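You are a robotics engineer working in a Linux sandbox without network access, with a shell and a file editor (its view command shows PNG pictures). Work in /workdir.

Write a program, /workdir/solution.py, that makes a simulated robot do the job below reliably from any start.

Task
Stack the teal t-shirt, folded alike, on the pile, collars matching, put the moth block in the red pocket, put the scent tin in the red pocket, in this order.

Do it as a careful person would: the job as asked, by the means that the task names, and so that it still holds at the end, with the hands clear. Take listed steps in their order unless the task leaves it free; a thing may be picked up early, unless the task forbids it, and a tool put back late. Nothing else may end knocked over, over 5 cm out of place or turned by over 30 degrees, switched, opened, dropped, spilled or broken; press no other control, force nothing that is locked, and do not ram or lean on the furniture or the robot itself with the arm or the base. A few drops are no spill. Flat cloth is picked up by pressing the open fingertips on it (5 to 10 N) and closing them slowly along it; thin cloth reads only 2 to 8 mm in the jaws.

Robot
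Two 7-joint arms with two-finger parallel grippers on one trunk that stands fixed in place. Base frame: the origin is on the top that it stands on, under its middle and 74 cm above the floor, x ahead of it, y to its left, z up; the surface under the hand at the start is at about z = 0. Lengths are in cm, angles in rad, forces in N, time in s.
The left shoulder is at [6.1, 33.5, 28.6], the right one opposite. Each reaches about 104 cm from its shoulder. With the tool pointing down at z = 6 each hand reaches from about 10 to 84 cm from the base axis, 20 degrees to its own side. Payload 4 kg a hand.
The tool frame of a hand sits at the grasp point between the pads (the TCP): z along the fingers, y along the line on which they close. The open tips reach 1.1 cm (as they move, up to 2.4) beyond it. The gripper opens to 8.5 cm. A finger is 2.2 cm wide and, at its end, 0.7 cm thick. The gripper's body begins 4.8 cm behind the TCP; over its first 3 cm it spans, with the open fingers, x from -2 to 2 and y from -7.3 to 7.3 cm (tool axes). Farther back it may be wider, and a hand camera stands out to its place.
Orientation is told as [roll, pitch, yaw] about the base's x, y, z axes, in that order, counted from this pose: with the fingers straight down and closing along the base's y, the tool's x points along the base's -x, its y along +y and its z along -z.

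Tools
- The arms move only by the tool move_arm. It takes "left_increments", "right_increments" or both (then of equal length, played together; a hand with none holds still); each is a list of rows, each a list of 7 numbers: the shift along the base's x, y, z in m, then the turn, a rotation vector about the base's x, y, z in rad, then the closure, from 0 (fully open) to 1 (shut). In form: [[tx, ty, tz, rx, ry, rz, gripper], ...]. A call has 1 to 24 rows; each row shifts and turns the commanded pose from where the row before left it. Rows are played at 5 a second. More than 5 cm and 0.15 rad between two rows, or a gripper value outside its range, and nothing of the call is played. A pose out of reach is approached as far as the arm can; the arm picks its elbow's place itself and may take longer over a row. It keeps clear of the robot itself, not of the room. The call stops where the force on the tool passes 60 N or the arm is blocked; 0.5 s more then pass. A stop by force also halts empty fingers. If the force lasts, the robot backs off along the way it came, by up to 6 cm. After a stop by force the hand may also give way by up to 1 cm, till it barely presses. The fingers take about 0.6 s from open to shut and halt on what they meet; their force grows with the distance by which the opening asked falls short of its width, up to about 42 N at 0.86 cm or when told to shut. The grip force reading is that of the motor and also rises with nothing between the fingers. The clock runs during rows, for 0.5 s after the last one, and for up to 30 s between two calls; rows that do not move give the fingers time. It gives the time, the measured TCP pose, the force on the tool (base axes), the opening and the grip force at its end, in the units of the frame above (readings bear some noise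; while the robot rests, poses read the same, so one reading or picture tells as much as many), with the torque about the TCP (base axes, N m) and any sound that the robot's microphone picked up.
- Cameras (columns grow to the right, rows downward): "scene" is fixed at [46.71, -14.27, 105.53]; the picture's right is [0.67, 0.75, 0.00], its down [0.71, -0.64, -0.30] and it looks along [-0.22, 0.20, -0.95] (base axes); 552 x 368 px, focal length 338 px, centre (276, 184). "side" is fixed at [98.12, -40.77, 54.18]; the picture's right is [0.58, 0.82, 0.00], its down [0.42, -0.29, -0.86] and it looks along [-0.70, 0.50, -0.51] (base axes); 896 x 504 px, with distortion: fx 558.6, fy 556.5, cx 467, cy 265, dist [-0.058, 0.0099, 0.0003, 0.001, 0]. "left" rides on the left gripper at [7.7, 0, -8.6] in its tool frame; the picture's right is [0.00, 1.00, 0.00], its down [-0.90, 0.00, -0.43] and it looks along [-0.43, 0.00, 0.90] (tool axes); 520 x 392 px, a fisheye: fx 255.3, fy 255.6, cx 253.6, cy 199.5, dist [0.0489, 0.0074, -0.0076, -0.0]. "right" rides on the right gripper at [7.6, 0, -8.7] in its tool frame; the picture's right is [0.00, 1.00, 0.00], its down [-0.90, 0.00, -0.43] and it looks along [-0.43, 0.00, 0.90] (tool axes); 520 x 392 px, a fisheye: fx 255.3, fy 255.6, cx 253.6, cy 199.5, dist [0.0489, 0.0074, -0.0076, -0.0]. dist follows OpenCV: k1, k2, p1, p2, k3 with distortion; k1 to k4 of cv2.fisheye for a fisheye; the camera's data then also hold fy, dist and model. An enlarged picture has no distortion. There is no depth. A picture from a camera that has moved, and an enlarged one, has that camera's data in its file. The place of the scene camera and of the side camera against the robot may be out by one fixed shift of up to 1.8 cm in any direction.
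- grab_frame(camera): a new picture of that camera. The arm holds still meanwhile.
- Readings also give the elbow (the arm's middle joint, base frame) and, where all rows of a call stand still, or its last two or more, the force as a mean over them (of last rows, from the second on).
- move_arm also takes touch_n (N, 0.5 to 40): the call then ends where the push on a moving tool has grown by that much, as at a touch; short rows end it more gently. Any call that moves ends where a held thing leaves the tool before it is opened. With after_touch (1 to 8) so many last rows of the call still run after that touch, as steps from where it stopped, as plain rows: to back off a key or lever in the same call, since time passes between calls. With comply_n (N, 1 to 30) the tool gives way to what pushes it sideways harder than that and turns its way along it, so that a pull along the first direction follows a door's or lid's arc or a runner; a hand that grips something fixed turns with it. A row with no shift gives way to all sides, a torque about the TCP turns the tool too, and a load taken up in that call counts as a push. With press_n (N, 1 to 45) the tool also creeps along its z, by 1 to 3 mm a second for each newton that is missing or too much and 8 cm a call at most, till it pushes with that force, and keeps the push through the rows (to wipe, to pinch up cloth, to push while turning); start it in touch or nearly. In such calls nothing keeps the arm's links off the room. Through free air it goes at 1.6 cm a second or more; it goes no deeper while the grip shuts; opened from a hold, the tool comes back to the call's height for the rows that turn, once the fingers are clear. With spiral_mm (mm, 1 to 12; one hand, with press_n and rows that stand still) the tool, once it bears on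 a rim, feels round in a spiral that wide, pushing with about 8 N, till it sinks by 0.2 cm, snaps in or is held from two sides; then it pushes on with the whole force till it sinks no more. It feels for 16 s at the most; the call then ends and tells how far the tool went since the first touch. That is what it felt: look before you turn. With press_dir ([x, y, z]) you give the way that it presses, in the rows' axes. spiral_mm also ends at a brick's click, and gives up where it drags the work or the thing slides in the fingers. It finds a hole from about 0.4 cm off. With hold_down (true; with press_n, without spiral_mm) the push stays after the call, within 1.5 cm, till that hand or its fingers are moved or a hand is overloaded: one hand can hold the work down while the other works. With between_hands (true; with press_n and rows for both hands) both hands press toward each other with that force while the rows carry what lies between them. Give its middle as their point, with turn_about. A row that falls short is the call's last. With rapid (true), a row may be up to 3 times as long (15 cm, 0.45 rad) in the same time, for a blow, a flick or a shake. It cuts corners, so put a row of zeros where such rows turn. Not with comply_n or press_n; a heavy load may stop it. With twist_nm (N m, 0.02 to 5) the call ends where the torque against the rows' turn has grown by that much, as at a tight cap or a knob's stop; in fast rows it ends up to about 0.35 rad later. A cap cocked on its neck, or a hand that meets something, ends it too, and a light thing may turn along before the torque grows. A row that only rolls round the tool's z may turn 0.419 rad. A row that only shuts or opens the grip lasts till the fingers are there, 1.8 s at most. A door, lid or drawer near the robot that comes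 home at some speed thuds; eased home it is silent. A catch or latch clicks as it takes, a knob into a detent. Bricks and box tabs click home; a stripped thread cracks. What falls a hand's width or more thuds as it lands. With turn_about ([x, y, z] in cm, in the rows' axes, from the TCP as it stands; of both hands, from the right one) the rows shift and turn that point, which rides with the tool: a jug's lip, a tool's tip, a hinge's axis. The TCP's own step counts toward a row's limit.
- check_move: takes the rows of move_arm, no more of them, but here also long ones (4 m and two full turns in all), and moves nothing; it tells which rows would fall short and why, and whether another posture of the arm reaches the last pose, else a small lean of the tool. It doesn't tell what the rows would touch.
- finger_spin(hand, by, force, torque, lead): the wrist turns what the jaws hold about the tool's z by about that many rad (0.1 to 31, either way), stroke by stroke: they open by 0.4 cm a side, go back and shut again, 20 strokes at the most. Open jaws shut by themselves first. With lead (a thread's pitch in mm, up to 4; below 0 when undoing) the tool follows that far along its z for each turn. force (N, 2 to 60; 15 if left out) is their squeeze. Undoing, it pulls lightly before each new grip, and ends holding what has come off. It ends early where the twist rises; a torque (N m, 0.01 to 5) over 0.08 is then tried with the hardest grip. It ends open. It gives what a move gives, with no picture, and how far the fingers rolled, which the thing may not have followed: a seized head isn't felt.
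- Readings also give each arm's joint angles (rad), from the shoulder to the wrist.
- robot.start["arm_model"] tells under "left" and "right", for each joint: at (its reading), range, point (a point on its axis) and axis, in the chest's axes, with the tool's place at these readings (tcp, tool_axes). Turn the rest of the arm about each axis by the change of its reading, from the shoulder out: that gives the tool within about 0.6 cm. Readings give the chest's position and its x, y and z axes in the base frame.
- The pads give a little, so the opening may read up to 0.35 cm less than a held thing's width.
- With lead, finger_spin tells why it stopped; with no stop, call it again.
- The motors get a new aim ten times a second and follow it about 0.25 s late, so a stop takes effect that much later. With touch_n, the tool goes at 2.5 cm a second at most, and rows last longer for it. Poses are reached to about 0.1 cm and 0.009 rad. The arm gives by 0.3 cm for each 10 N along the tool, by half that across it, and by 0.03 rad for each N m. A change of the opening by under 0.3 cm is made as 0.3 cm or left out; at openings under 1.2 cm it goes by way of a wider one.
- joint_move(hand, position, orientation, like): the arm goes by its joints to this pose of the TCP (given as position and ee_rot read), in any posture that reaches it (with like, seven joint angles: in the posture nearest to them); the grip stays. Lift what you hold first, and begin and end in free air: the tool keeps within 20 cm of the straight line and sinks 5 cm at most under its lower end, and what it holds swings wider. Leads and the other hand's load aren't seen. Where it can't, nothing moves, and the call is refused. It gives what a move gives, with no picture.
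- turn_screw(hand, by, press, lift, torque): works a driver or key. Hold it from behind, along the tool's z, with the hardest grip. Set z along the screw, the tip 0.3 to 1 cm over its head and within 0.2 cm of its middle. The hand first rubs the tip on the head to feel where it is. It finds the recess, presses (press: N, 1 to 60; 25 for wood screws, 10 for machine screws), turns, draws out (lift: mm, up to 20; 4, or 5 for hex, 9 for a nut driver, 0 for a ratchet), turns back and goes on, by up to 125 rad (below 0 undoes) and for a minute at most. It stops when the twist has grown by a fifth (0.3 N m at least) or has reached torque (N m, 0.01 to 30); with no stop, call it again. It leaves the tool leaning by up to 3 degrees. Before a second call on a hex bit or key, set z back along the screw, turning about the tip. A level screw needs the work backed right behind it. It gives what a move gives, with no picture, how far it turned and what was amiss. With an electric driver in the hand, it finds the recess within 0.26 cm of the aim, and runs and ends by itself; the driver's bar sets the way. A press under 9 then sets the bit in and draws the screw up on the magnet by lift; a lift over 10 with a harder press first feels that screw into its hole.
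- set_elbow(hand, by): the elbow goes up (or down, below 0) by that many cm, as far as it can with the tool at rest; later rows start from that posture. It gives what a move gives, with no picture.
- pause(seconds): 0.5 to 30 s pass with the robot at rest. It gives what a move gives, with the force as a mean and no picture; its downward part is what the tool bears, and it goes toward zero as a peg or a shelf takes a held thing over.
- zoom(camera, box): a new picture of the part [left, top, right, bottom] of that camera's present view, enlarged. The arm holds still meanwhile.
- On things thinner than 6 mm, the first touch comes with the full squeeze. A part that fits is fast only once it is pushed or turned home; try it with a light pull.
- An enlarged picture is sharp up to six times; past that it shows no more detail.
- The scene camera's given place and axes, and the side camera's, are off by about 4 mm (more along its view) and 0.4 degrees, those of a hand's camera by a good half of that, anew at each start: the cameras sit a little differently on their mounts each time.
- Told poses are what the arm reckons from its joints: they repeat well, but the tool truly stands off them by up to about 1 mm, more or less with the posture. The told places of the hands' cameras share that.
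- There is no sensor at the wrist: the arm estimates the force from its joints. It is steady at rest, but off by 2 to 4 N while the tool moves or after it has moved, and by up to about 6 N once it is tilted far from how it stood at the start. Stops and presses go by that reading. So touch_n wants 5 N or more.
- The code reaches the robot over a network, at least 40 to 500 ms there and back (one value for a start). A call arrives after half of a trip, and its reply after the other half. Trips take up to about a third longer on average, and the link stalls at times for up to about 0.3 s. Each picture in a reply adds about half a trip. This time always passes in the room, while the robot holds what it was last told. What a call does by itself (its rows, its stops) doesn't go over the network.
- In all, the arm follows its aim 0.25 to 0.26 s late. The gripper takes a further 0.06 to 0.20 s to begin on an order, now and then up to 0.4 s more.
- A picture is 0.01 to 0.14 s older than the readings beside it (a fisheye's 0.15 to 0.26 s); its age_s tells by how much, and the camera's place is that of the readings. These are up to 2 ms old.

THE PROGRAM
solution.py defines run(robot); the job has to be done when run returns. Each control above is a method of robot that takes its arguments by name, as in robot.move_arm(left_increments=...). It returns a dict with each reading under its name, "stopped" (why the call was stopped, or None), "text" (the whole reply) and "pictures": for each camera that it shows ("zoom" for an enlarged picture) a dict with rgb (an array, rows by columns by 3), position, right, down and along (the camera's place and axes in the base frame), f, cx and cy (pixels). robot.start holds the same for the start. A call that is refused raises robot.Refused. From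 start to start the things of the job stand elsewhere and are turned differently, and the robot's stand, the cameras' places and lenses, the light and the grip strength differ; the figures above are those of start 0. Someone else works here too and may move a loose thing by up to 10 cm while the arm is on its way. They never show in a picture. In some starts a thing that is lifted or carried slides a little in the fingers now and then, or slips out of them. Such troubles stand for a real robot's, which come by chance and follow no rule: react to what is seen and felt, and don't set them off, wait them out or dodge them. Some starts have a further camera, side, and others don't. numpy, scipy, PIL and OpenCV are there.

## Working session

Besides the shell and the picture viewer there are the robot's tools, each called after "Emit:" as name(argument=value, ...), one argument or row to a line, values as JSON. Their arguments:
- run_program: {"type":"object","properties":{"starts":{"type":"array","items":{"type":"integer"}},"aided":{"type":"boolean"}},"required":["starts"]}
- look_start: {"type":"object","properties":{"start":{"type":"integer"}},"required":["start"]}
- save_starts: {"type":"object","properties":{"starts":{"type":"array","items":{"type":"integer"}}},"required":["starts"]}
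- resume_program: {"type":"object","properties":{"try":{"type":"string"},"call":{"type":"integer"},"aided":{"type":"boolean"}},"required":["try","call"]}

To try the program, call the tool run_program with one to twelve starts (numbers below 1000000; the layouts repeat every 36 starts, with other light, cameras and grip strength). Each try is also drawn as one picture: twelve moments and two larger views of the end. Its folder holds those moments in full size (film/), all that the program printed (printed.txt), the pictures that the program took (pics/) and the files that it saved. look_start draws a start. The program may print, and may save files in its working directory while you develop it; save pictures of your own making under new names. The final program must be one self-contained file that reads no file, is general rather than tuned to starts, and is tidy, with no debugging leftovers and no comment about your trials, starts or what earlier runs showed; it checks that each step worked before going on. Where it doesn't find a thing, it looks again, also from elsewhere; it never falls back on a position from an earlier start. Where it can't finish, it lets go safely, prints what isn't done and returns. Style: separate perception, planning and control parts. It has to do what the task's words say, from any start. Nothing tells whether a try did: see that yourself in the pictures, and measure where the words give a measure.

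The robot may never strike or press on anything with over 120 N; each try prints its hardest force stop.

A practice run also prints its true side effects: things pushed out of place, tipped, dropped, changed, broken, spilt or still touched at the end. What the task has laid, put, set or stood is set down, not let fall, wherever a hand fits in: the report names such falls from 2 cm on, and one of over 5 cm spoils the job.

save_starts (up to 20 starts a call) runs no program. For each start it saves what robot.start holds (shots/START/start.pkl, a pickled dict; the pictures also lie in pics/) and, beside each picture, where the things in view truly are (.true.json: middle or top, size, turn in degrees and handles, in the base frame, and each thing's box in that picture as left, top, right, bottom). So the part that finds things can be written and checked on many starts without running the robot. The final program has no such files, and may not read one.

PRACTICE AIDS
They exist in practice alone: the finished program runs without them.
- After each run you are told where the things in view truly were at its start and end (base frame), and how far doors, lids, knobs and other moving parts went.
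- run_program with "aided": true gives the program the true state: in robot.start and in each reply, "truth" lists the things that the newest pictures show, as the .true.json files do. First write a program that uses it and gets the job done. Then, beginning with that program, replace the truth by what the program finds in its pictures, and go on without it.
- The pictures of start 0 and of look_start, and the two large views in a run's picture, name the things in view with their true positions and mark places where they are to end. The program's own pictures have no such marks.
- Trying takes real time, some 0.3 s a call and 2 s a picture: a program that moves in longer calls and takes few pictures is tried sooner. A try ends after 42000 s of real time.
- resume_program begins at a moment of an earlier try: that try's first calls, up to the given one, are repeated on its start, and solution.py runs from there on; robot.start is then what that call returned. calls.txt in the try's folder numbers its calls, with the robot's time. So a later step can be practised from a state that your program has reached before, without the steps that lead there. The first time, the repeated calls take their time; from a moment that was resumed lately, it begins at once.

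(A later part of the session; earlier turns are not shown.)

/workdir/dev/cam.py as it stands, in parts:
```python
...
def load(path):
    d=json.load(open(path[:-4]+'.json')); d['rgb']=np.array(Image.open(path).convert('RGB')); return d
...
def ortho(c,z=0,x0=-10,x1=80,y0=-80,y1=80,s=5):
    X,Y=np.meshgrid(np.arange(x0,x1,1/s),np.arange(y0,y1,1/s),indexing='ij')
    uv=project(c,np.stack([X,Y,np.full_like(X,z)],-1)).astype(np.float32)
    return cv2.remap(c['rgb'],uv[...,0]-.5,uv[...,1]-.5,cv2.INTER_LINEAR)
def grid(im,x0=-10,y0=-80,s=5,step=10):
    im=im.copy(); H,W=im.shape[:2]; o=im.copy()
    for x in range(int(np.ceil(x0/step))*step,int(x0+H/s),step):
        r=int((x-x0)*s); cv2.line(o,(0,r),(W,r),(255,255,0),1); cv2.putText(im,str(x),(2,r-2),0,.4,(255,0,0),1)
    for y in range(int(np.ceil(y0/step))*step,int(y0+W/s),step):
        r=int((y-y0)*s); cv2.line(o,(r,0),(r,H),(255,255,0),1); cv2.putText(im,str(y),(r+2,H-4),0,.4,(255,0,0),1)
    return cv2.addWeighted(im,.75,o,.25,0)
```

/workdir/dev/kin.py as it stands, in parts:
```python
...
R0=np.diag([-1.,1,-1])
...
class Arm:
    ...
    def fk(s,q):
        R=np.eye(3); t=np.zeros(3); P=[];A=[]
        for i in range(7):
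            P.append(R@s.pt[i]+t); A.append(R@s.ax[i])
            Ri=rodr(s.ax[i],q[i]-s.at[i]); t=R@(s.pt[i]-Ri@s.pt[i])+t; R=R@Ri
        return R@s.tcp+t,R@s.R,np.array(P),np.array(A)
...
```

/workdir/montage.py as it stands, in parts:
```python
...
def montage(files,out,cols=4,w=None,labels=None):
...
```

View /workdir/tmp/m.png

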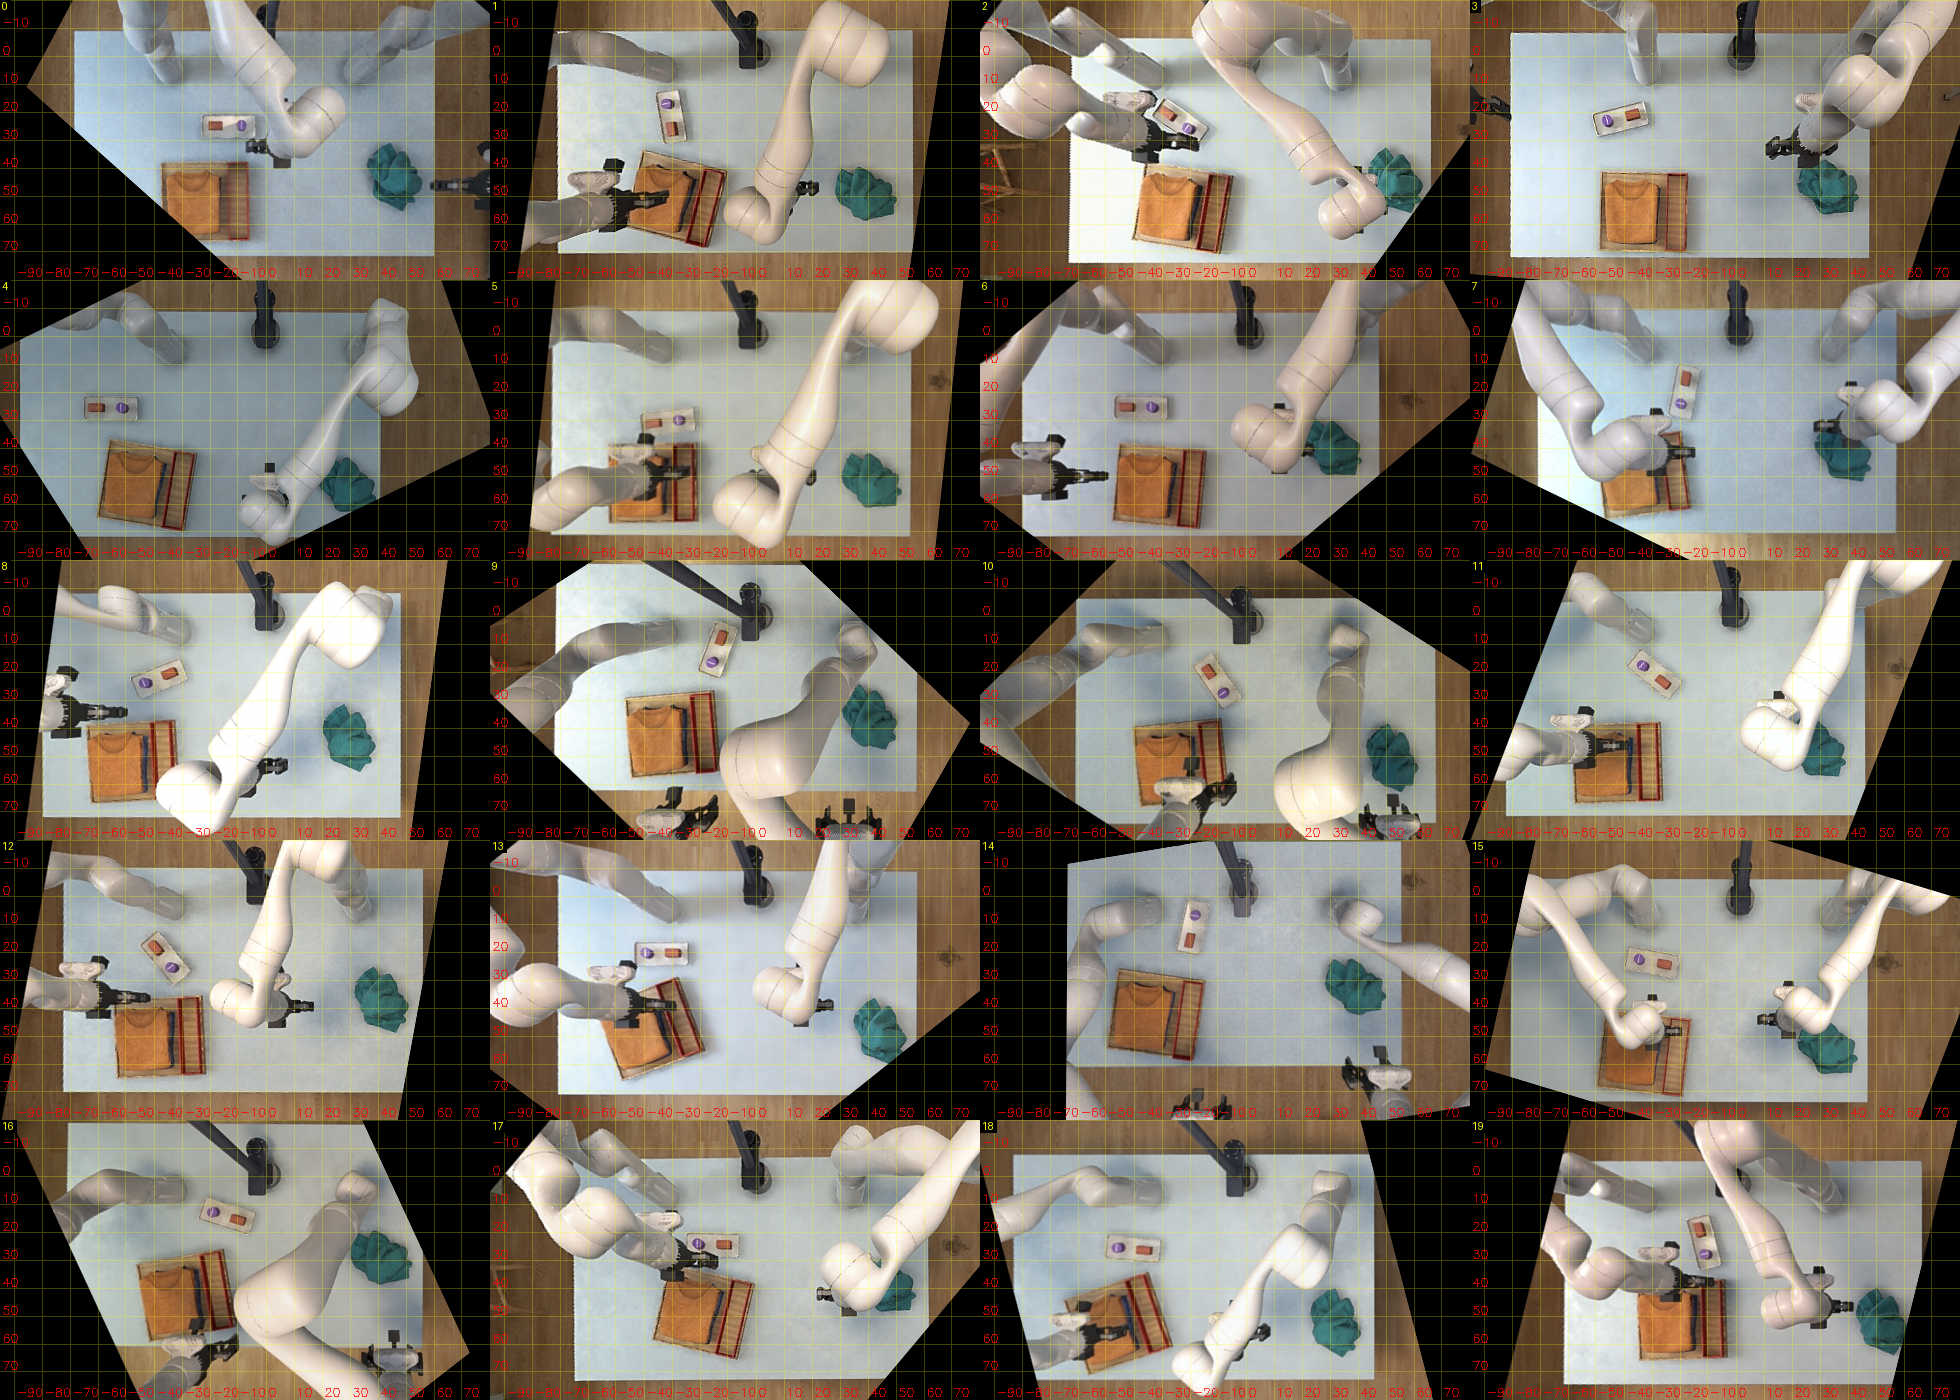

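```bash
cd /workdir; python3 -c "
import pickle
for i in range(20):
    s=pickle.load(open(f'shots/{i}/start.pkl','rb'))
    print(i,s['left_joint angles'],s['right_joint angles'],s['arm_model']['left']['axis'][6],s['arm_model']['right']['axis'][6],[ (round(p['f']),p.get('model')) for p in s['pictures'].values()], s['pictures']['left']['rgb'].shape)
"; python3 - <<'E'
import sys; sys.path.insert(0,'/workdir/dev')
from kin import *
st=pickle.load(open('/workdir/shots/6/start.pkl','rb'))
L=Arm(st,'left');R=Arm(st,'right')
for a,nm in((L,'L'),(R,'R')):
    for q in ([0,0.5,0,1.5,0,1.1,0],[0.5,0.5,0,1.5,0,1.1,0],[0,0.5,0,1.5,0,1.1,0.5],[0,0.5,0,1.5,0,0.6,0],[0,0,0,0,0,0,0]):
        x,Rm,P,A=a.fk(np.array(q)); print(nm,q,x.round(1),Rot.from_matrix(Rm@R0).as_euler('xyz').round(2),P[[1,3,5]].round(1).tolist())
E
```

```text
0 [0.239, 0.305, 0.682, 1.543, -0.194, 1.361, -2.683] [0.792, 0.34, 0.009, 1.419, -0.003, 1.381, 2.356] [0.001, 0.0005, -1.0] [0.0, -0.0012, 1.0] [(338, None), (255, 'fisheye'), (255, 'fisheye'), (559, 'radial')] (392, 520, 3)
1 [-0.01, 0.265, -0.504, 1.67, 0.134, 1.243, 2.618] [-0.134, 0.319, -0.798, 1.401, 0.227, 1.513, 2.491] [-0.0007, 0.0006, -1.0] [-0.0006, -0.0012, 1.0] [(325, None), (255, 'fisheye'), (255, 'fisheye'), (673, 'radial')] (392, 520, 3)
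2 [0.464, 0.539, 1.079, 1.391, -0.471, 1.487, -2.55] [0.763, 0.295, 0.005, 1.363, -0.002, 1.484, 2.384] [-0.0007, -0.0004, -1.0] [-0.0006, 0.0003, 1.0] [(313, None), (255, 'fisheye'), (255, 'fisheye'), (673, 'radial')] (392, 520, 3)
3 [0.405, 0.424, -0.326, 1.131, 0.133, 1.606, 2.44] [-0.618, 0.419, 0.513, 1.398, -0.206, 1.375, -2.007] [0.0001, -0.0006, -1.0] [-0.0009, 0.0011, 1.0] [(369, None), (255, 'fisheye'), (255, 'fisheye'), (673, 'radial')] (392, 520, 3)
4 [0.419, 0.679, -0.307, 0.993, 0.192, 1.492, 2.464] [-0.773, 0.436, 0.595, 1.375, -0.243, 1.401, -1.777] [0.0014, -0.0018, -1.0] [-0.0003, 0.0013, 1.0] [(432, None), (255, 'fisheye'), (255, 'fisheye'), (673, 'radial')] (392, 520, 3)
5 [0.003, 0.269, -0.569, 1.414, 0.143, 1.499, 2.576] [-0.028, 0.342, -0.649, 1.578, 0.211, 1.292, 2.489] [0.0, -0.0007, -1.0] [-0.0008, -0.0019, 1.0] [(287, None), (255, 'fisheye'), (255, 'fisheye'), (592, 'radial')] (392, 520, 3)
6 [0.099, 0.319, -0.52, 1.426, 0.157, 1.438, 2.522] [0.623, 0.492, 1.154, 1.546, -0.454, 1.398, -2.576] [0.0005, -0.0006, -1.0] [-0.0017, 0.0013, 1.0] [(360, None), (255, 'fisheye'), (255, 'fisheye'), (673, 'radial')] (392, 520, 3)
7 [-1.011, 0.482, -1.71, 1.765, 0.478, 1.464, 2.368] [-0.084, 0.311, -0.714, 1.456, 0.202, 1.452, 2.512] [-0.0001, 0.0003, -1.0] [0.0025, 0.0006, 1.0] [(315, None), (255, 'fisheye'), (255, 'fisheye'), (673, 'radial')] (392, 520, 3)
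8 [0.403, 0.415, -0.312, 1.143, 0.124, 1.6, 2.454] [1.623, -0.401, 1.086, 1.772, 0.351, 1.564, 2.566] [0.0009, -0.0007, -1.0] [-0.0002, -0.0016, 1.0] [(333, None), (255, 'fisheye'), (255, 'fisheye'), (670, 'radial')] (392, 520, 3)
9 [1.021, 0.347, 1.384, 1.545, -0.34, 1.531, -2.775] [0.386, 0.415, -0.295, 1.375, 0.12, 1.367, 2.459] [0.0014, 0.0002, -1.0] [-0.0012, -0.0016, 1.0] [(444, None), (255, 'fisheye'), (255, 'fisheye'), (673, 'radial')] (392, 520, 3)
10 [0.361, 0.403, 0.88, 1.524, -0.314, 1.363, -2.599] [0.808, 0.353, -0.003, 1.271, 0.002, 1.517, 2.33] [0.0009, -0.0003, -1.0] [-0.0016, -0.0007, 1.0] [(398, None), (255, 'fisheye'), (255, 'fisheye'), (625, 'radial')] (392, 520, 3)
11 [-0.059, 0.269, -0.632, 1.443, 0.159, 1.48, 2.571] [-0.803, 0.731, -1.545, 1.689, 0.737, 1.464, 2.313] [0.0005, 0.0001, -1.0] [-0.001, -0.0001, 1.0] [(354, None), (255, 'fisheye'), (255, 'fisheye'), (673, 'radial')] (392, 520, 3)
12 [-0.086, 0.22, -0.576, 1.506, 0.12, 1.452, 2.648] [-0.717, 0.316, -1.339, 1.555, 0.309, 1.511, 2.515] [0.0007, -0.0004, -1.0] [-0.0021, -0.0007, 1.0] [(438, None), (255, 'fisheye'), (255, 'fisheye'), (580, 'radial')] (392, 520, 3)
13 [-0.091, 0.246, -0.569, 1.677, 0.14, 1.258, 2.635] [-0.248, 0.29, -0.829, 1.58, 0.216, 1.368, 2.539] [0.0009, 0.0006, -1.0] [0.0014, 0.0006, 1.0] [(323, None), (255, 'fisheye'), (255, 'fisheye'), (573, 'radial')] (392, 520, 3)
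14 [2.131, -0.799, 1.295, 1.723, 0.766, 1.656, 2.279] [0.243, 0.609, -0.45, 1.141, 0.253, 1.442, 2.489] [0.0023, -0.0002, -1.0] [-0.0005, -0.0012, 1.0] [(416, None), (255, 'fisheye'), (255, 'fisheye'), (673, 'radial')] (392, 520, 3)
15 [0.239, 0.384, -0.433, 1.422, 0.161, 1.368, 2.464] [-0.559, 0.585, -1.213, 1.557, 0.553, 1.389, 2.44] [0.0002, -0.0005, -1.0] [0.0005, 0.0001, 1.0] [(506, None), (255, 'fisheye'), (255, 'fisheye'), (563, 'radial')] (392, 520, 3)
16 [0.555, 0.393, 1.133, 1.58, -0.361, 1.4, -2.531] [0.517, 0.476, -0.176, 1.377, 0.086, 1.293, 2.443] [0.0008, 0.0003, -1.0] [-0.0017, -0.0004, 1.0] [(404, None), (255, 'fisheye'), (255, 'fisheye'), (500, 'radial')] (392, 520, 3)
17 [2.238, -0.716, 1.41, 1.6, 0.707, 1.653, 2.334] [0.592, 0.227, -0.131, 1.496, 0.03, 1.419, 2.417] [0.0002, -0.0007, -1.0] [-0.0001, -0.0003, 1.0] [(302, None), (255, 'fisheye'), (255, 'fisheye'), (673, 'radial')] (392, 520, 3)
18 [0.136, 0.401, -0.586, 1.424, 0.223, 1.382, 2.416] [-0.782, 0.7, -1.525, 1.649, 0.705, 1.484, 2.34] [0.0008, 0.0011, -1.0] [-0.0004, 0.0025, 1.0] [(444, None), (255, 'fisheye'), (255, 'fisheye'), (673, 'radial')] (392, 520, 3)
19 [0.332, 0.187, 0.651, 1.524, -0.115, 1.47, -2.819] [0.915, 0.408, 0.098, 1.26, -0.038, 1.477, 2.32] [-0.0009, -0.0009, -1.0] [0.0002, 0.0001, 1.0] [(455, None), (255, 'fisheye'), (255, 'fisheye'), (586, 'radial')] (392, 520, 3)
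L [0, 0.5, 0, 1.5, 0, 1.1, 0] [56.1 32.9 21.5] [-0.    0.04 -3.14] [[6.0, 33.5, 28.6], [26.2, 33.5, 65.5], [54.8, 32.9, 52.4]]
L [0.5, 0.5, 0, 1.5, 0, 1.1, 0] [49.9  8.9 21.5] [-0.    0.04  2.64] [[6.3, 33.5, 28.6], [24.0, 23.8, 65.5], [48.8, 9.5, 52.4]]
L [0, 0.5, 0, 1.5, 0, 1.1, 0.5] [56.1 32.9 21.5] [-0.02  0.04  2.64] [[6.0, 33.5, 28.6], [26.2, 33.5, 65.5], [54.8, 32.9, 52.4]]
L [0, 0.5, 0, 1.5, 0, 0.6, 0] [70.7 32.9 25.9] [-0.    0.54 -3.14] [[6.0, 33.5, 28.6], [26.2, 33.5, 65.5], [54.8, 32.9, 52.4]]
L [0, 0, 0, 0, 0, 0, 0] [  6.   32.9 133. ] [ 3.14  0.   -0.  ] [[6.0, 33.5, 28.6], [6.0, 33.5, 70.7], [6.0, 32.9, 102.1]]
R [0, 0.5, 0, 1.5, 0, 1.1, 0] [ 56.1 -32.9  21.5] [ 0.    0.04 -3.14] [[6.0, -33.5, 28.6], [26.2, -33.5, 65.5], [54.8, -32.9, 52.4]]
R [0.5, 0.5, 0, 1.5, 0, 1.1, 0] [49.9 -8.9 21.5] [ 0.    0.04 -2.64] [[6.3, -33.5, 28.6], [24.0, -23.8, 65.5], [48.8, -9.5, 52.4]]
R [0, 0.5, 0, 1.5, 0, 1.1, 0.5] [ 56.1 -32.9  21.5] [ 0.02  0.04 -2.64] [[6.0, -33.5, 28.6], [26.2, -33.5, 65.5], [54.8, -32.9, 52.4]]
R [0, 0.5, 0, 1.5, 0, 0.6, 0] [ 70.8 -32.9  25.9] [ 0.    0.54 -3.14] [[6.0, -33.5, 28.6], [26.2, -33.5, 65.5], [54.8, -32.9, 52.4]]
R [0, 0, 0, 0, 0, 0, 0] [  6.  -32.9 133.1] [ 3.14 -0.   -0.  ] [[6.0, -33.5, 28.6], [6.0, -33.5, 70.7], [6.0, -32.9, 102.1]]
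```

```bash
cd /workdir; python3 - <<'E'
import sys,json; sys.path.insert(0,'dev')
from cam import *; from montage import montage
ims=[]
for i in (0,6,7,10,11,3):
    t=[t for t in json.load(open(f'shots/{i}/pics/000_left.true.json'))['things'] if t['name'].startswith('teal')][0]
    x0,y0=t['centre'][0]-20,t['centre'][1]-20; s=14
    im=ortho(load(f'shots/{i}/pics/000_left.png'),z=0.5,x0=x0,x1=x0+40,y0=y0,y1=y0+40,s=s)
    im=grid(im,x0,y0,s)
    for k,p in enumerate(t['own_corners']+[t['neck']]):
        c=(int((p[1]-y0)*s),int((p[0]-x0)*s)); cv2.circle(im,c,4,(255,0,0),-1); cv2.putText(im,'12ABN'[k],c,0,.7,(255,255,0),2)
    ims.append(im)
montage(ims,'tmp/m.png',3)
E
```

```text
(no output)
```

View /workdir/tmp/m.png

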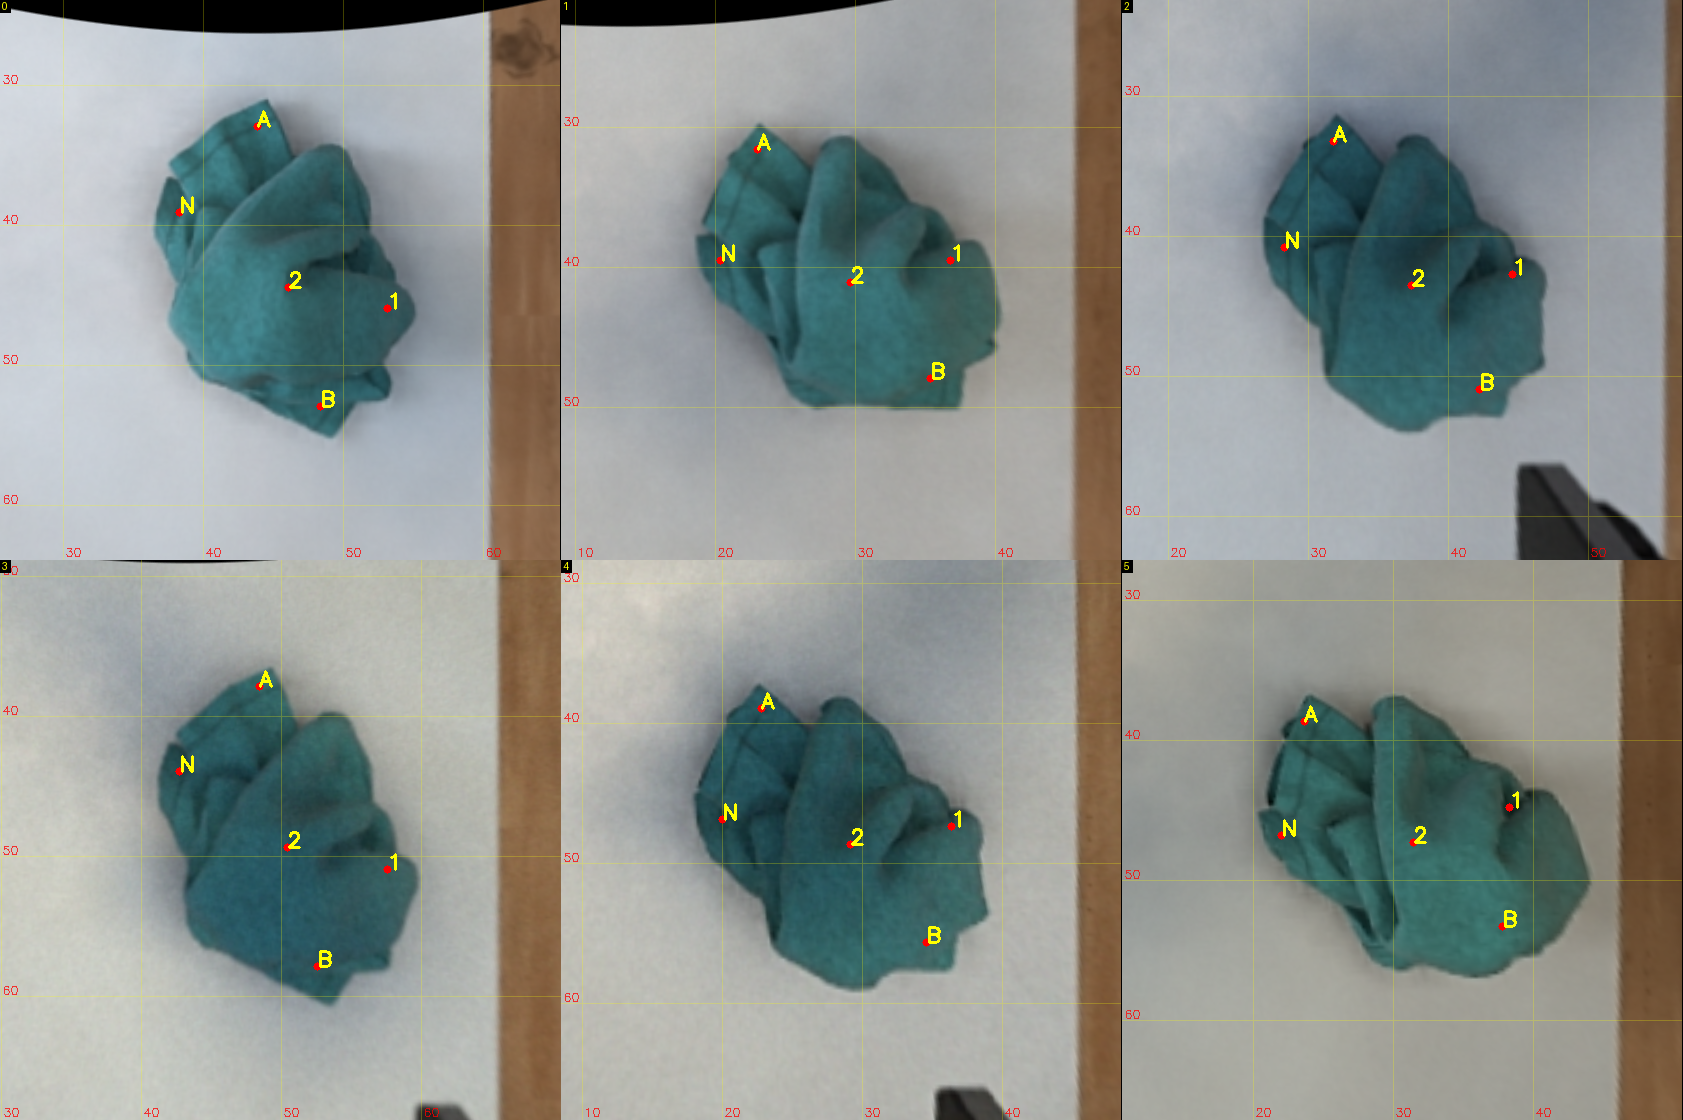

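```bash
cd /workdir; cat > dev/lib.py <<'E'
import time, os, json
import numpy as np
from scipy.spatial.transform import Rotation as Rot

R0=Rot.from_matrix(np.diag([-1.,1,-1]))
HANDS=('left','right')
def tool(heading=0.,tilt=0.,roll=0.):
    return Rot.from_euler('z',heading)*Rot.from_euler('y',-tilt)*Rot.from_euler('x',roll)*Rot.from_euler('z',np.pi)
def clos(w): return float(np.clip(1-w/8.5,0,1))
class Pose:
    def __init__(s,p,o,c): s.p=np.array(p,float); s.o=o; s.c=c
    def but(s,p=None,o=None,c=None,d=(0,0,0),z=None):
        q=Pose((s.p if p is None else np.array(p,float))+d,s.o if o is None else o,s.c if c is None else c)
        if z is not None: q.p[2]=z
        return q
class Arms:
    def __init__(s,robot):
        s.r=robot; s.last=robot.start; s.g={h:(1. if s.last[h+'_gripper_force']>10 else clos(s.last[h+'_grip_width'])) for h in HANDS}; s.t0=time.time(); s.truth=None
    def pose(s,h): return Pose(s.last[h+'_position'],Rot.from_euler('xyz',s.last[h+'_ee_rot']),s.g[h])
    def log(s,what,t,c0):
        r=s.last
        print(f"[{time.time()-s.t0:6.0f}s] {what} real {time.time()-t:.0f} sim {r['clock']-c0:.1f} clock {r['clock']} stop {r['stopped']}",*[f"\n      {h[0]} {r[h+'_position']} F {r[h+'_ft_force']} w {r[h+'_grip_width']} q {np.round(r[h+'_joint angles'],1).tolist()}" for h in HANDS],*['\n      ! '+l for l in r['text'].split('\n') if not l.startswith(('clock','left_','right_','chest')) and 'joints allow' not in l],flush=True)
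    def joint(s,h,p,o,like=None):
        t=time.time(); c0=s.last['clock']
        kw={} if like is None else {'like':like}
        s.last=s.r.joint_move(hand=h,position=[float(x) for x in p],orientation=[float(x) for x in o.as_euler('xyz')],**kw); s.log('joint',t,c0)
    def go(s,*ways,name='',**kw):
        """ways: dicts {left:Pose,right:Pose,step:cm,n:rows}"""
        used=[h for h in HANDS if any(h in w for w in ways)]
        cur={h:s.pose(h) for h in used}; rows={h:[] for h in used}
        big=2.9 if kw.get('rapid') else 1
        for w in ways:
            N=w.get('n',1); d={}
            for h in used:
                g=w.get(h,cur[h]); d[h]=(g.p-cur[h].p,(g.o*cur[h].o.inv()).as_rotvec(),cur[h].c,g.c); cur[h]=g
                N=max(N,int(np.ceil(np.linalg.norm(d[h][0])/w.get('step',4.9*big))),int(np.ceil(np.linalg.norm(d[h][1])/(0.148*big))))
            for h,(dp,dr,c0,c1) in d.items():
                rows[h]+=[[float(x) for x in list(dp/N/100)+list(dr/N)+[c0+(c1-c0)*(i+1)/N]] for i in range(N)]
        N=len(rows[used[0]])
        for i in range(0,N,24):
            t=time.time(); c0=s.last['clock']
            s.last=s.r.move_arm(**{h+'_increments':r[i:i+24] for h,r in rows.items()},**kw); s.log(f'{name} rows {min(24,N-i)}',t,c0)
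            if s.last['stopped']: break
        for h in used: s.g[h]=cur[h].c
        return s.last
    def snap(s,cam):
        t=time.time(); r=s.r.grab_frame(camera=cam)
        for x in r.get('truth') or []:
            if x['name'].startswith('teal'): s.truth=x
        print(f'   snap {cam} real {time.time()-t:.0f}',{k:v for k,v in (s.truth or {}).items() if k in('own_corners','neck','lies_open','top_z')},flush=True)
        return r['pictures'][cam]
def startno(): return int(os.getcwd().split('start')[-1].split('_')[0])
E
cat > dev/e2.py <<'E'
def run(robot):
    S=startno(); print(time.ctime()); A=Arms(robot)
    T=[t for t in robot.start['truth'] if t['name'].startswith('teal')][0]
    a,b=np.array(T['own_corners'][2]),np.array(T['own_corners'][3]); c=np.array(T['centre'])
    A.joint('right',[42,-25,33],tool(0,.445),[0,.3,0,1.6,0,.8,0])
    A.joint('left',[c[0]-3,c[1],30],tool(0,.445),[0,.3,0,1.6,0,.8,0])
    A.snap('left'); A.snap('right')
    ang=np.arctan2(*(b-a)[1::-1])
    W=clos(4.0)
    hb=ang-np.pi/2 if S!=8 else ang
    L=Pose([*b[:2],14],tool(hb),W); R=Pose([*a[:2],14],tool(ang-np.pi/2),W)
    A.go(dict(left=L.but(z=18),right=Pose([a[0],a[1]-15,25],R.o,W)),dict(left=L,right=R),name='above')
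    A.snap('left'); A.snap('right')
    L=L.but(z=3.3);R=R.but(z=3.3)
    A.go(dict(left=L,right=R),name='down')
    L,R=A.pose('left'),A.pose('right')
    A.go(dict(left=L,right=R,n=3),dict(left=L.but(c=1),right=R.but(c=1),n={6:4,8:3,3:2}[S]),press_n=7,name='pinch')
    A.snap('left'); A.snap('right')
    L,R=A.pose('left'),A.pose('right')
    ym=12; x=48
    hl=0 if S!=8 else np.pi/2
    up=lambda span,x,z,t: dict(left=Pose([x,ym+span/2,z],tool(0,t)*tool().inv()*tool(hl),1),right=Pose([x,ym-span/2,z],tool(0,t),1))
    A.go(dict(left=L.but(d=(0,0,10)),right=R.but(d=(0,0,10))),up(32,x,38,.3),up(42,x,52,.7),name='lift')
    A.snap('side'); A.snap('scene')
    span=42
    while span<60:
        f=np.array(A.last['right_ft_force'])[1]-np.array(A.last['left_ft_force'])[1]
        print('span',span,'tension',f/2)
        if f/2>4: break
        span+=3; A.go(up(span,x,52,.7),name='stretch')
    A.snap('side'); A.snap('left')
    span-=1
    if S==3:
        A.go(up(span,42,50,.7),up(span,68,42,.7),up(span,52,24,.5),dict(step=8,**up(span,30,8,.1)),dict(step=5,**up(span,22,4,0)),rapid=True,name='fling')
    else:
        A.go(up(span,66,46,.7),up(span,58,30,.5),up(span,30,6,0),up(span,22,4,0),name='lay')
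    L,R=A.pose('left'),A.pose('right')
    A.go(dict(left=L.but(c=.5),right=R.but(c=.5)),dict(left=L.but(c=.5,z=12),right=R.but(c=.5,z=12)),dict(left=Pose([45,22,40],tool(0,.445),0),right=Pose([45,-22,40],tool(0,.445),0)),name='away')
    A.snap('left'); A.snap('right'); A.snap('side')
    A.go(dict(right=A.pose('right').but(d=(0,-10,0)),n=10),name='idle'); A.go(dict(right=A.pose('right').but(d=(0,10,0)),n=10),name='idle')
    print(time.ctime())
E
cat dev/lib.py dev/e2.py > solution.py
```

```text
(no output)
```

Emit:
run_program(
  starts=[6,8,3],
  aided=true,
)

```text
start 6: the program ran to its end; ended at 51 s after 23 calls; force stops 0; side effects: none; picture: runs/003_start6/film.png
truly, at the start (base frame, cm): teal t-shirt middle [40.9, 29.0, 3.2], its own corners (two of the hem, then the upper outer ends) [[39.5, 36.8, 0.1], [41.1, 29.7, 0.1], [31.6, 23.0, 0.1], [47.9, 35.4, 0.1]], the middle of its top edge [39.5, 20.4, 0.5], 21% lying open; moth block middle [25.7, -43.4, 1.5], turned 179.0 degrees; red pocket top [54.5, -20.9, 0.6], turned 85.0 degrees; scent tin middle [25.9, -34.4, 1.6], turned 179.0 degrees; folded orange t-shirt middle [53.2, -36.1, 3.7], turned 85.0 degrees; folded blue t-shirt middle [53.1, -35.2, 1.6], turned 84.0 degrees; linen tray middle [53.5, -32.3, 1.6], turned 85.0 degrees; long dish middle [25.8, -38.9, 0.6], turned 179.0 degrees
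truly, at the end (base frame, cm): teal t-shirt middle [33.3, 16.8, 0.9], its own corners (two of the hem, then the upper outer ends) [[50.3, 28.2, 0.2], [46.8, -0.1, 0.2], [28.7, -4.4, 0.1], [28.6, 35.2, 1.7]], the middle of its top edge [34.2, 15.3, 0.6], 57% lying open; moth block middle [25.7, -43.4, 1.5], turned 179.0 degrees; red pocket top [54.5, -20.9, 0.6], turned 85.0 degrees; scent tin middle [25.9, -34.4, 1.6], turned 179.0 degrees; folded orange t-shirt middle [53.2, -36.1, 3.7], turned 85.0 degrees; linen tray middle [53.5, -32.3, 1.6], turned 85.0 degrees; folded blue t-shirt middle [53.1, -35.2, 1.6], turned 84.0 degrees
 0.0, -0.4, 1.4, 0.6, 1.3, -0.9]
   snap side real 5 {'top_z': 52.4, 'own_corners': [[47.1, 27.8, 23.1], [47.6, -0.6, 24.4], [50.1, -9.0, 50.2], [49.9, 32.9, 49.6]], 'lies_open': 0.18, 'neck': [49.8, 14.0, 41.4]}
   snap scene real 6 {'top_z': 52.5, 'own_corners': [[47.1, 27.8, 23.1], [48.8, -0.6, 24.3], [50.1, -9.0, 50.2], [49.9, 32.9, 49.6]], 'lies_open': 0.17, 'neck': [49.7, 14.0, 41.4]}
span 42 tension 6.05
   snap side real 6 {'top_z': 52.5, 'own_corners': [[47.4, 27.8, 23.1], [48.6, -0.6, 24.3], [50.1, -9.0, 50.2], [49.9, 32.9, 49.6]], 'lies_open': 0.17, 'neck': [49.8, 14.0, 41.4]}
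   snap left real 7 {'top_z': 52.5, 'own_corners': [[47.3, 27.8, 23.1], [48.2, -0.6, 24.3], [50.1, -9.0, 50.2], [49.9, 32.9, 49.6]], 'lies_open': 0.17, 'neck': [49.8, 14.0, 41.4]}
[   591s] lay rows 18 real 111 sim 5.9 clock 39.8 stop None 
      l [28.9, 32.7, 5.66] F [1.6, -2.9, 1.0] w 0.48 q [-0.1, 0.4, -0.2, 2.5, 0.4, 0.2, -0.4] 
      r [26.24, -8.41, 4.98] F [1.3, 5.8, -1.4] w 0.36 q [0.6, 0.5, -0.3, 2.3, 0.5, 0.4, -1.4] 
      ! left hand out of reach, approached as far as the arm can: row 17 (row 17: joint 4 at its end (1 is at the shoulder); short by 2.7 cm and 0.0 rad)
[   642s] away rows 11 real 51 sim 4.4 clock 44.2 stop None 
      l [44.83, 22.07, 39.93] F [-0.3, 0.6, 0.0] w 8.48 q [-0.2, -0.1, -0.6, 1.7, 0.1, 1.1, -0.4] 
      r [44.83, -22.25, 39.77] F [0.5, 1.0, 0.2] w 8.52 q [0.1, -0.1, -0.3, 1.7, 0.2, 1.1, -0.4]
   snap left real 2 {'top_z': 4.0, 'own_corners': [[50.3, 28.2, 0.2], [46.8, -0.1, 0.2], [28.7, -4.4, 0.1], [28.6, 35.2, 1.7]], 'lies_open': 0.57, 'neck': [34.2, 15.3, 0.6]}
   snap right real 2 {'top_z': 4.0, 'own_corners': [[50.3, 28.2, 0.2], [46.8, -0.1, 0.2], [28.7, -4.4, 0.1], [28.6, 35.2, 1.7]], 'lies_open': 0.57, 'neck': [34.2, 15.3, 0.6]}
   snap side real 2 {'top_z': 4.0, 'own_corners': [[50.3, 28.2, 0.2], [46.8, -0.1, 0.2], [28.7, -4.4, 0.1], [28.6, 35.2, 1.7]], 'lies_open': 0.57, 'neck': [34.2, 15.3, 0.6]}
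[   655s] idle rows 10 real 7 sim 3.6 clock 47.8 stop None 
      l [44.83, 22.07, 39.92] F [-0.1, 0.4, 0.1] w 8.48 q [-0.2, -0.1, -0.6, 1.7, 0.1, 1.1, -0.4] 
      r [44.86, -32.29, 39.73] F [-0.8, 0.8, 0.9] w 8.52 q [-0.0, -0.1, -0.1, 1.8, 0.0, 1.1, -0.0]
[   661s] idle rows 10 real 7 sim 3.4 clock 51.2 stop None 
      l [44.83, 22.07, 39.92] F [-0.3, 0.4, 0.0] w 8.48 q [-0.2, -0.1, -0.6, 1.7, 0.1, 1.1, -0.4] 
      r [44.89, -22.28, 39.79] F [0.1, 0.3, 0.3] w 8.52 q [0.1, -0.1, -0.3, 1.7, 0.2, 1.1, -0.4]
Wed Dec 30 14:18:15 2026

start 8: the program ran to its end; ended at 63 s after 26 calls; force stops 0; side effects: none; picture: runs/003_start8/film.png
truly, at the start (base frame, cm): teal t-shirt middle [43.7, 27.3, 3.2], its own corners (two of the hem, then the upper outer ends) [[45.4, 35.0, 0.1], [44.2, 27.8, 0.1], [32.8, 25.2, 0.1], [52.6, 30.5, 0.1]], the middle of its top edge [39.2, 19.8, 0.5], 20% lying open; moth block middle [20.4, -35.4, 1.5], turned 22.0 degrees; red pocket top [50.8, -37.4, 0.6], turned 93.0 degrees; scent tin middle [23.8, -43.8, 1.6], turned 22.0 degrees; long dish middle [22.1, -39.6, 0.6], turned 22.0 degrees; folded orange t-shirt middle [51.7, -52.6, 3.7], turned 94.0 degrees; linen tray middle [51.4, -48.9, 1.6], turned 93.0 degrees; folded blue t-shirt middle [51.3, -52.4, 1.6], turned 93.0 degrees
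truly, at the end (base frame, cm): teal t-shirt middle [32.0, 4.4, 0.8], its own corners (two of the hem, then the upper outer ends) [[46.8, 24.3, 0.2], [53.2, -7.1, 0.2], [28.9, -17.6, 2.1], [23.5, 24.1, 0.3]], the middle of its top edge [32.8, 4.6, 0.6], 65% lying open; moth block middle [20.4, -35.4, 1.5], turned 22.0 degrees; red pocket top [50.8, -37.4, 0.6], turned 93.0 degrees; scent tin middle [23.8, -43.8, 1.6], turned 22.0 degrees
.1, -1.4] 
      r [48.03, -11.92, 51.99] F [1.6, 2.9, -2.2] w 0.46 q [0.3, 0.0, -0.4, 1.4, 0.5, 1.2, -0.8]
span 48 tension 2.3
[   512s] stretch rows 1 real 16 sim 1.0 clock 44.0 stop None 
      l [47.98, 37.31, 52.1] F [-1.2, -5.1, -0.1] w 0.23 q [-0.2, -0.2, 0.0, 1.6, -0.2, 1.1, -1.3] 
      r [47.79, -13.21, 52.04] F [1.7, 5.4, -1.9] w 0.53 q [0.3, -0.0, -0.4, 1.4, 0.4, 1.2, -0.7]
span 51 tension 5.25
   snap side real 7 {'top_z': 52.7, 'own_corners': [[48.8, 25.0, 23.5], [46.8, -3.9, 25.0], [49.7, -13.2, 50.1], [49.8, 37.3, 50.0]], 'lies_open': 0.16, 'neck': [50.2, 11.8, 43.9]}
   snap left real 11 {'top_z': 52.7, 'own_corners': [[49.3, 25.0, 23.5], [47.5, -3.9, 24.9], [49.7, -13.2, 50.1], [49.8, 37.3, 50.0]], 'lies_open': 0.15, 'neck': [50.3, 11.8, 43.9]}
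[   638s] lay rows 18 real 108 sim 5.4 clock 49.4 stop None 
      l [28.49, 37.14, 5.52] F [1.3, -5.8, -1.3] w 0.19 q [-0.2, 0.4, -0.1, 2.5, 0.2, 0.2, -1.5] 
      r [26.31, -13.08, 5.14] F [1.4, 5.4, 1.4] w 0.53 q [0.6, 0.5, -0.3, 2.4, 0.4, 0.3, -1.2] 
      ! left hand out of reach, approached as far as the arm can: row 17 (row 17: joint 4 at its end (1 is at the shoulder); short by 2.6 cm and 0.0 rad)
[   701s] away rows 14 real 62 sim 5.2 clock 54.6 stop None 
      l [45.09, 22.07, 40.1] F [-1.2, 1.6, -0.4] w 8.51 q [0.0, -0.1, -0.3, 1.7, 0.2, 1.1, -0.4] 
      r [44.82, -22.19, 39.82] F [0.4, -0.1, -1.0] w 8.51 q [0.1, -0.1, -0.3, 1.7, 0.2, 1.1, -0.4]
   snap left real 3 {'top_z': 3.6, 'own_corners': [[46.8, 24.3, 0.2], [53.2, -7.1, 0.2], [28.9, -17.6, 2.1], [23.5, 24.1, 0.3]], 'lies_open': 0.65, 'neck': [32.8, 4.6, 0.6]}
   snap right real 3 {'top_z': 3.6, 'own_corners': [[46.8, 24.3, 0.2], [53.2, -7.1, 0.2], [28.9, -17.6, 2.1], [23.5, 24.1, 0.3]], 'lies_open': 0.65, 'neck': [32.8, 4.6, 0.6]}
   snap side real 3 {'top_z': 3.6, 'own_corners': [[46.8, 24.3, 0.2], [53.2, -7.1, 0.2], [28.9, -17.6, 2.1], [23.5, 24.1, 0.3]], 'lies_open': 0.65, 'neck': [32.8, 4.6, 0.6]}
[   717s] idle rows 10 real 8 sim 5.1 clock 59.7 stop None 
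      l [45.09, 22.08, 40.1] F [-1.3, 1.6, -0.4] w 8.51 q [0.0, -0.1, -0.3, 1.7, 0.2, 1.1, -0.4] 
      r [44.9, -32.28, 39.83] F [2.0, 0.5, -1.4] w 8.51 q [-0.0, -0.1, -0.1, 1.8, 0.0, 1.1, -0.0]
[   724s] idle rows 10 real 7 sim 2.8 clock 62.5 stop None 
      l [45.09, 22.08, 40.1] F [-1.2, 1.6, -0.4] w 8.51 q [0.0, -0.1, -0.3, 1.7, 0.2, 1.1, -0.4] 
      r [44.87, -22.3, 39.89] F [2.4, -2.2, -1.0] w 8.51 q [0.1, -0.1, -0.3, 1.7, 0.2, 1.1, -0.4]
Wed Dec 30 14:19:18 2026

start 3: the program ran to its end; ended at 41 s after 23 calls; force stops 0; side effects: none; picture: runs/003_start3/film.png
truly, at the start (base frame, cm): teal t-shirt middle [47.1, 30.6, 3.2], its own corners (two of the hem, then the upper outer ends) [[44.8, 38.3, 0.1], [47.3, 31.4, 0.1], [38.6, 23.6, 0.1], [53.3, 37.8, 0.1]], the middle of its top edge [46.8, 22.0, 0.5], 21% lying open; moth block middle [21.4, -38.2, 1.5], turned 15.0 degrees; red pocket top [55.6, -22.8, 0.6], turned 89.0 degrees; scent tin middle [23.7, -46.9, 1.6], turned 15.0 degrees; long dish middle [22.6, -42.6, 0.6], turned 15.0 degrees
truly, at the end (base frame, cm): teal t-shirt middle [35.1, 15.2, 0.9], its own corners (two of the hem, then the upper outer ends) [[51.6, 31.4, 0.5], [52.1, -0.2, 0.2], [33.2, -7.5, 0.6], [31.3, 34.8, 1.4]], the middle of its top edge [35.8, 13.7, 0.6], 61% lying open; moth block middle [21.4, -38.2, 1.5], turned 15.0 degrees; red pocket top [55.6, -22.8, 0.6], turned 89.0 degrees; scent tin middle [23.7, -46.9, 1.6], turned 15.0 degrees; folded orange t-shirt middle [55.4, -38.1, 3.7], turned 89.0 degrees; linen tray middle [55.4, -34.3, 1.6], turned 89.0 degrees; folded blue t-shirt middle [55.2, -37.5, 1.6], turned 88.0 degrees
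1.4, 0.5, 1.3, -0.9]
   snap side real 4 {'top_z': 52.6, 'own_corners': [[47.6, 28.2, 23.2], [48.5, -0.1, 24.1], [48.8, -8.9, 50.7], [49.9, 32.9, 49.7]], 'lies_open': 0.17, 'neck': [49.8, 14.1, 41.6]}
   snap scene real 3 {'top_z': 52.7, 'own_corners': [[47.1, 28.1, 23.1], [48.0, -0.2, 24.2], [48.8, -8.9, 50.7], [49.9, 32.9, 49.7]], 'lies_open': 0.17, 'neck': [49.2, 14.1, 41.6]}
span 42 tension 4.1
   snap side real 4 {'top_z': 52.7, 'own_corners': [[47.0, 28.1, 23.1], [47.8, -0.2, 24.2], [48.8, -8.9, 50.7], [49.9, 32.9, 49.7]], 'lies_open': 0.18, 'neck': [49.3, 14.1, 41.6]}
   snap left real 4 {'top_z': 52.7, 'own_corners': [[47.1, 28.1, 23.1], [48.1, -0.2, 24.2], [48.8, -8.9, 50.7], [49.9, 32.9, 49.7]], 'lies_open': 0.18, 'neck': [49.7, 14.1, 41.6]}
[   378s] fling rows 11 real 104 sim 4.5 clock 30.5 stop None 
      l [30.86, 32.77, 8.42] F [-0.7, -4.4, 0.5] w 0.5 q [-0.4, 0.3, -0.4, 2.5, 0.6, 0.3, -0.7] 
      r [30.22, -8.55, 8.02] F [-0.8, 3.4, -0.5] w 0.32 q [0.6, 0.5, -0.4, 2.2, 0.6, 0.5, -1.4] 
      ! left hand out of reach, approached as far as the arm can: row 9 (row 9: joint 4 at its end (1 is at the shoulder); short by 0.9 cm and 0.017 rad)
[   418s] away rows 10 real 39 sim 4.2 clock 34.7 stop None 
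      l [44.93, 22.04, 39.91] F [-1.5, -1.0, -0.3] w 8.53 q [-0.7, -0.1, -0.9, 1.7, 0.0, 1.1, -0.3] 
      r [44.94, -22.17, 39.8] F [-0.1, -1.0, -1.3] w 8.5 q [0.1, -0.1, -0.3, 1.7, 0.2, 1.1, -0.4]
   snap left real 2 {'top_z': 4.2, 'own_corners': [[51.6, 31.4, 0.5], [52.1, -0.2, 0.2], [33.2, -7.5, 0.6], [31.3, 34.8, 1.4]], 'lies_open': 0.61, 'neck': [35.8, 13.7, 0.6]}
   snap right real 1 {'top_z': 4.2, 'own_corners': [[51.6, 31.4, 0.5], [52.1, -0.2, 0.2], [33.2, -7.5, 0.6], [31.3, 34.8, 1.4]], 'lies_open': 0.61, 'neck': [35.8, 13.7, 0.6]}
   snap side real 2 {'top_z': 4.2, 'own_corners': [[51.6, 31.4, 0.5], [52.1, -0.2, 0.2], [33.2, -7.5, 0.6], [31.3, 34.8, 1.4]], 'lies_open': 0.61, 'neck': [35.8, 13.7, 0.6]}
[   430s] idle rows 10 real 7 sim 3.5 clock 38.2 stop None 
      l [44.93, 22.04, 39.91] F [-1.4, -1.0, -0.3] w 8.53 q [-0.7, -0.1, -0.9, 1.7, 0.0, 1.1, -0.3] 
      r [44.92, -32.25, 39.76] F [-1.2, -0.1, 0.0] w 8.5 q [-0.1, -0.1, -0.1, 1.8, 0.0, 1.1, -0.0]
[   436s] idle rows 10 real 7 sim 2.6 clock 40.8 stop None 
      l [44.93, 22.04, 39.91] F [-1.4, -1.0, -0.2] w 8.53 q [-0.7, -0.1, -0.9, 1.7, 0.0, 1.1, -0.3] 
      r [44.92, -22.23, 39.79] F [-0.1, -1.3, 0.1] w 8.5 q [0.1, -0.1, -0.3, 1.7, 0.2, 1.1, -0.4]
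Wed Dec 30 14:14:31 2026
```

```bash
ls /workdir/runs
```

```text
002_start0
003_start3
003_start6
003_start8
```

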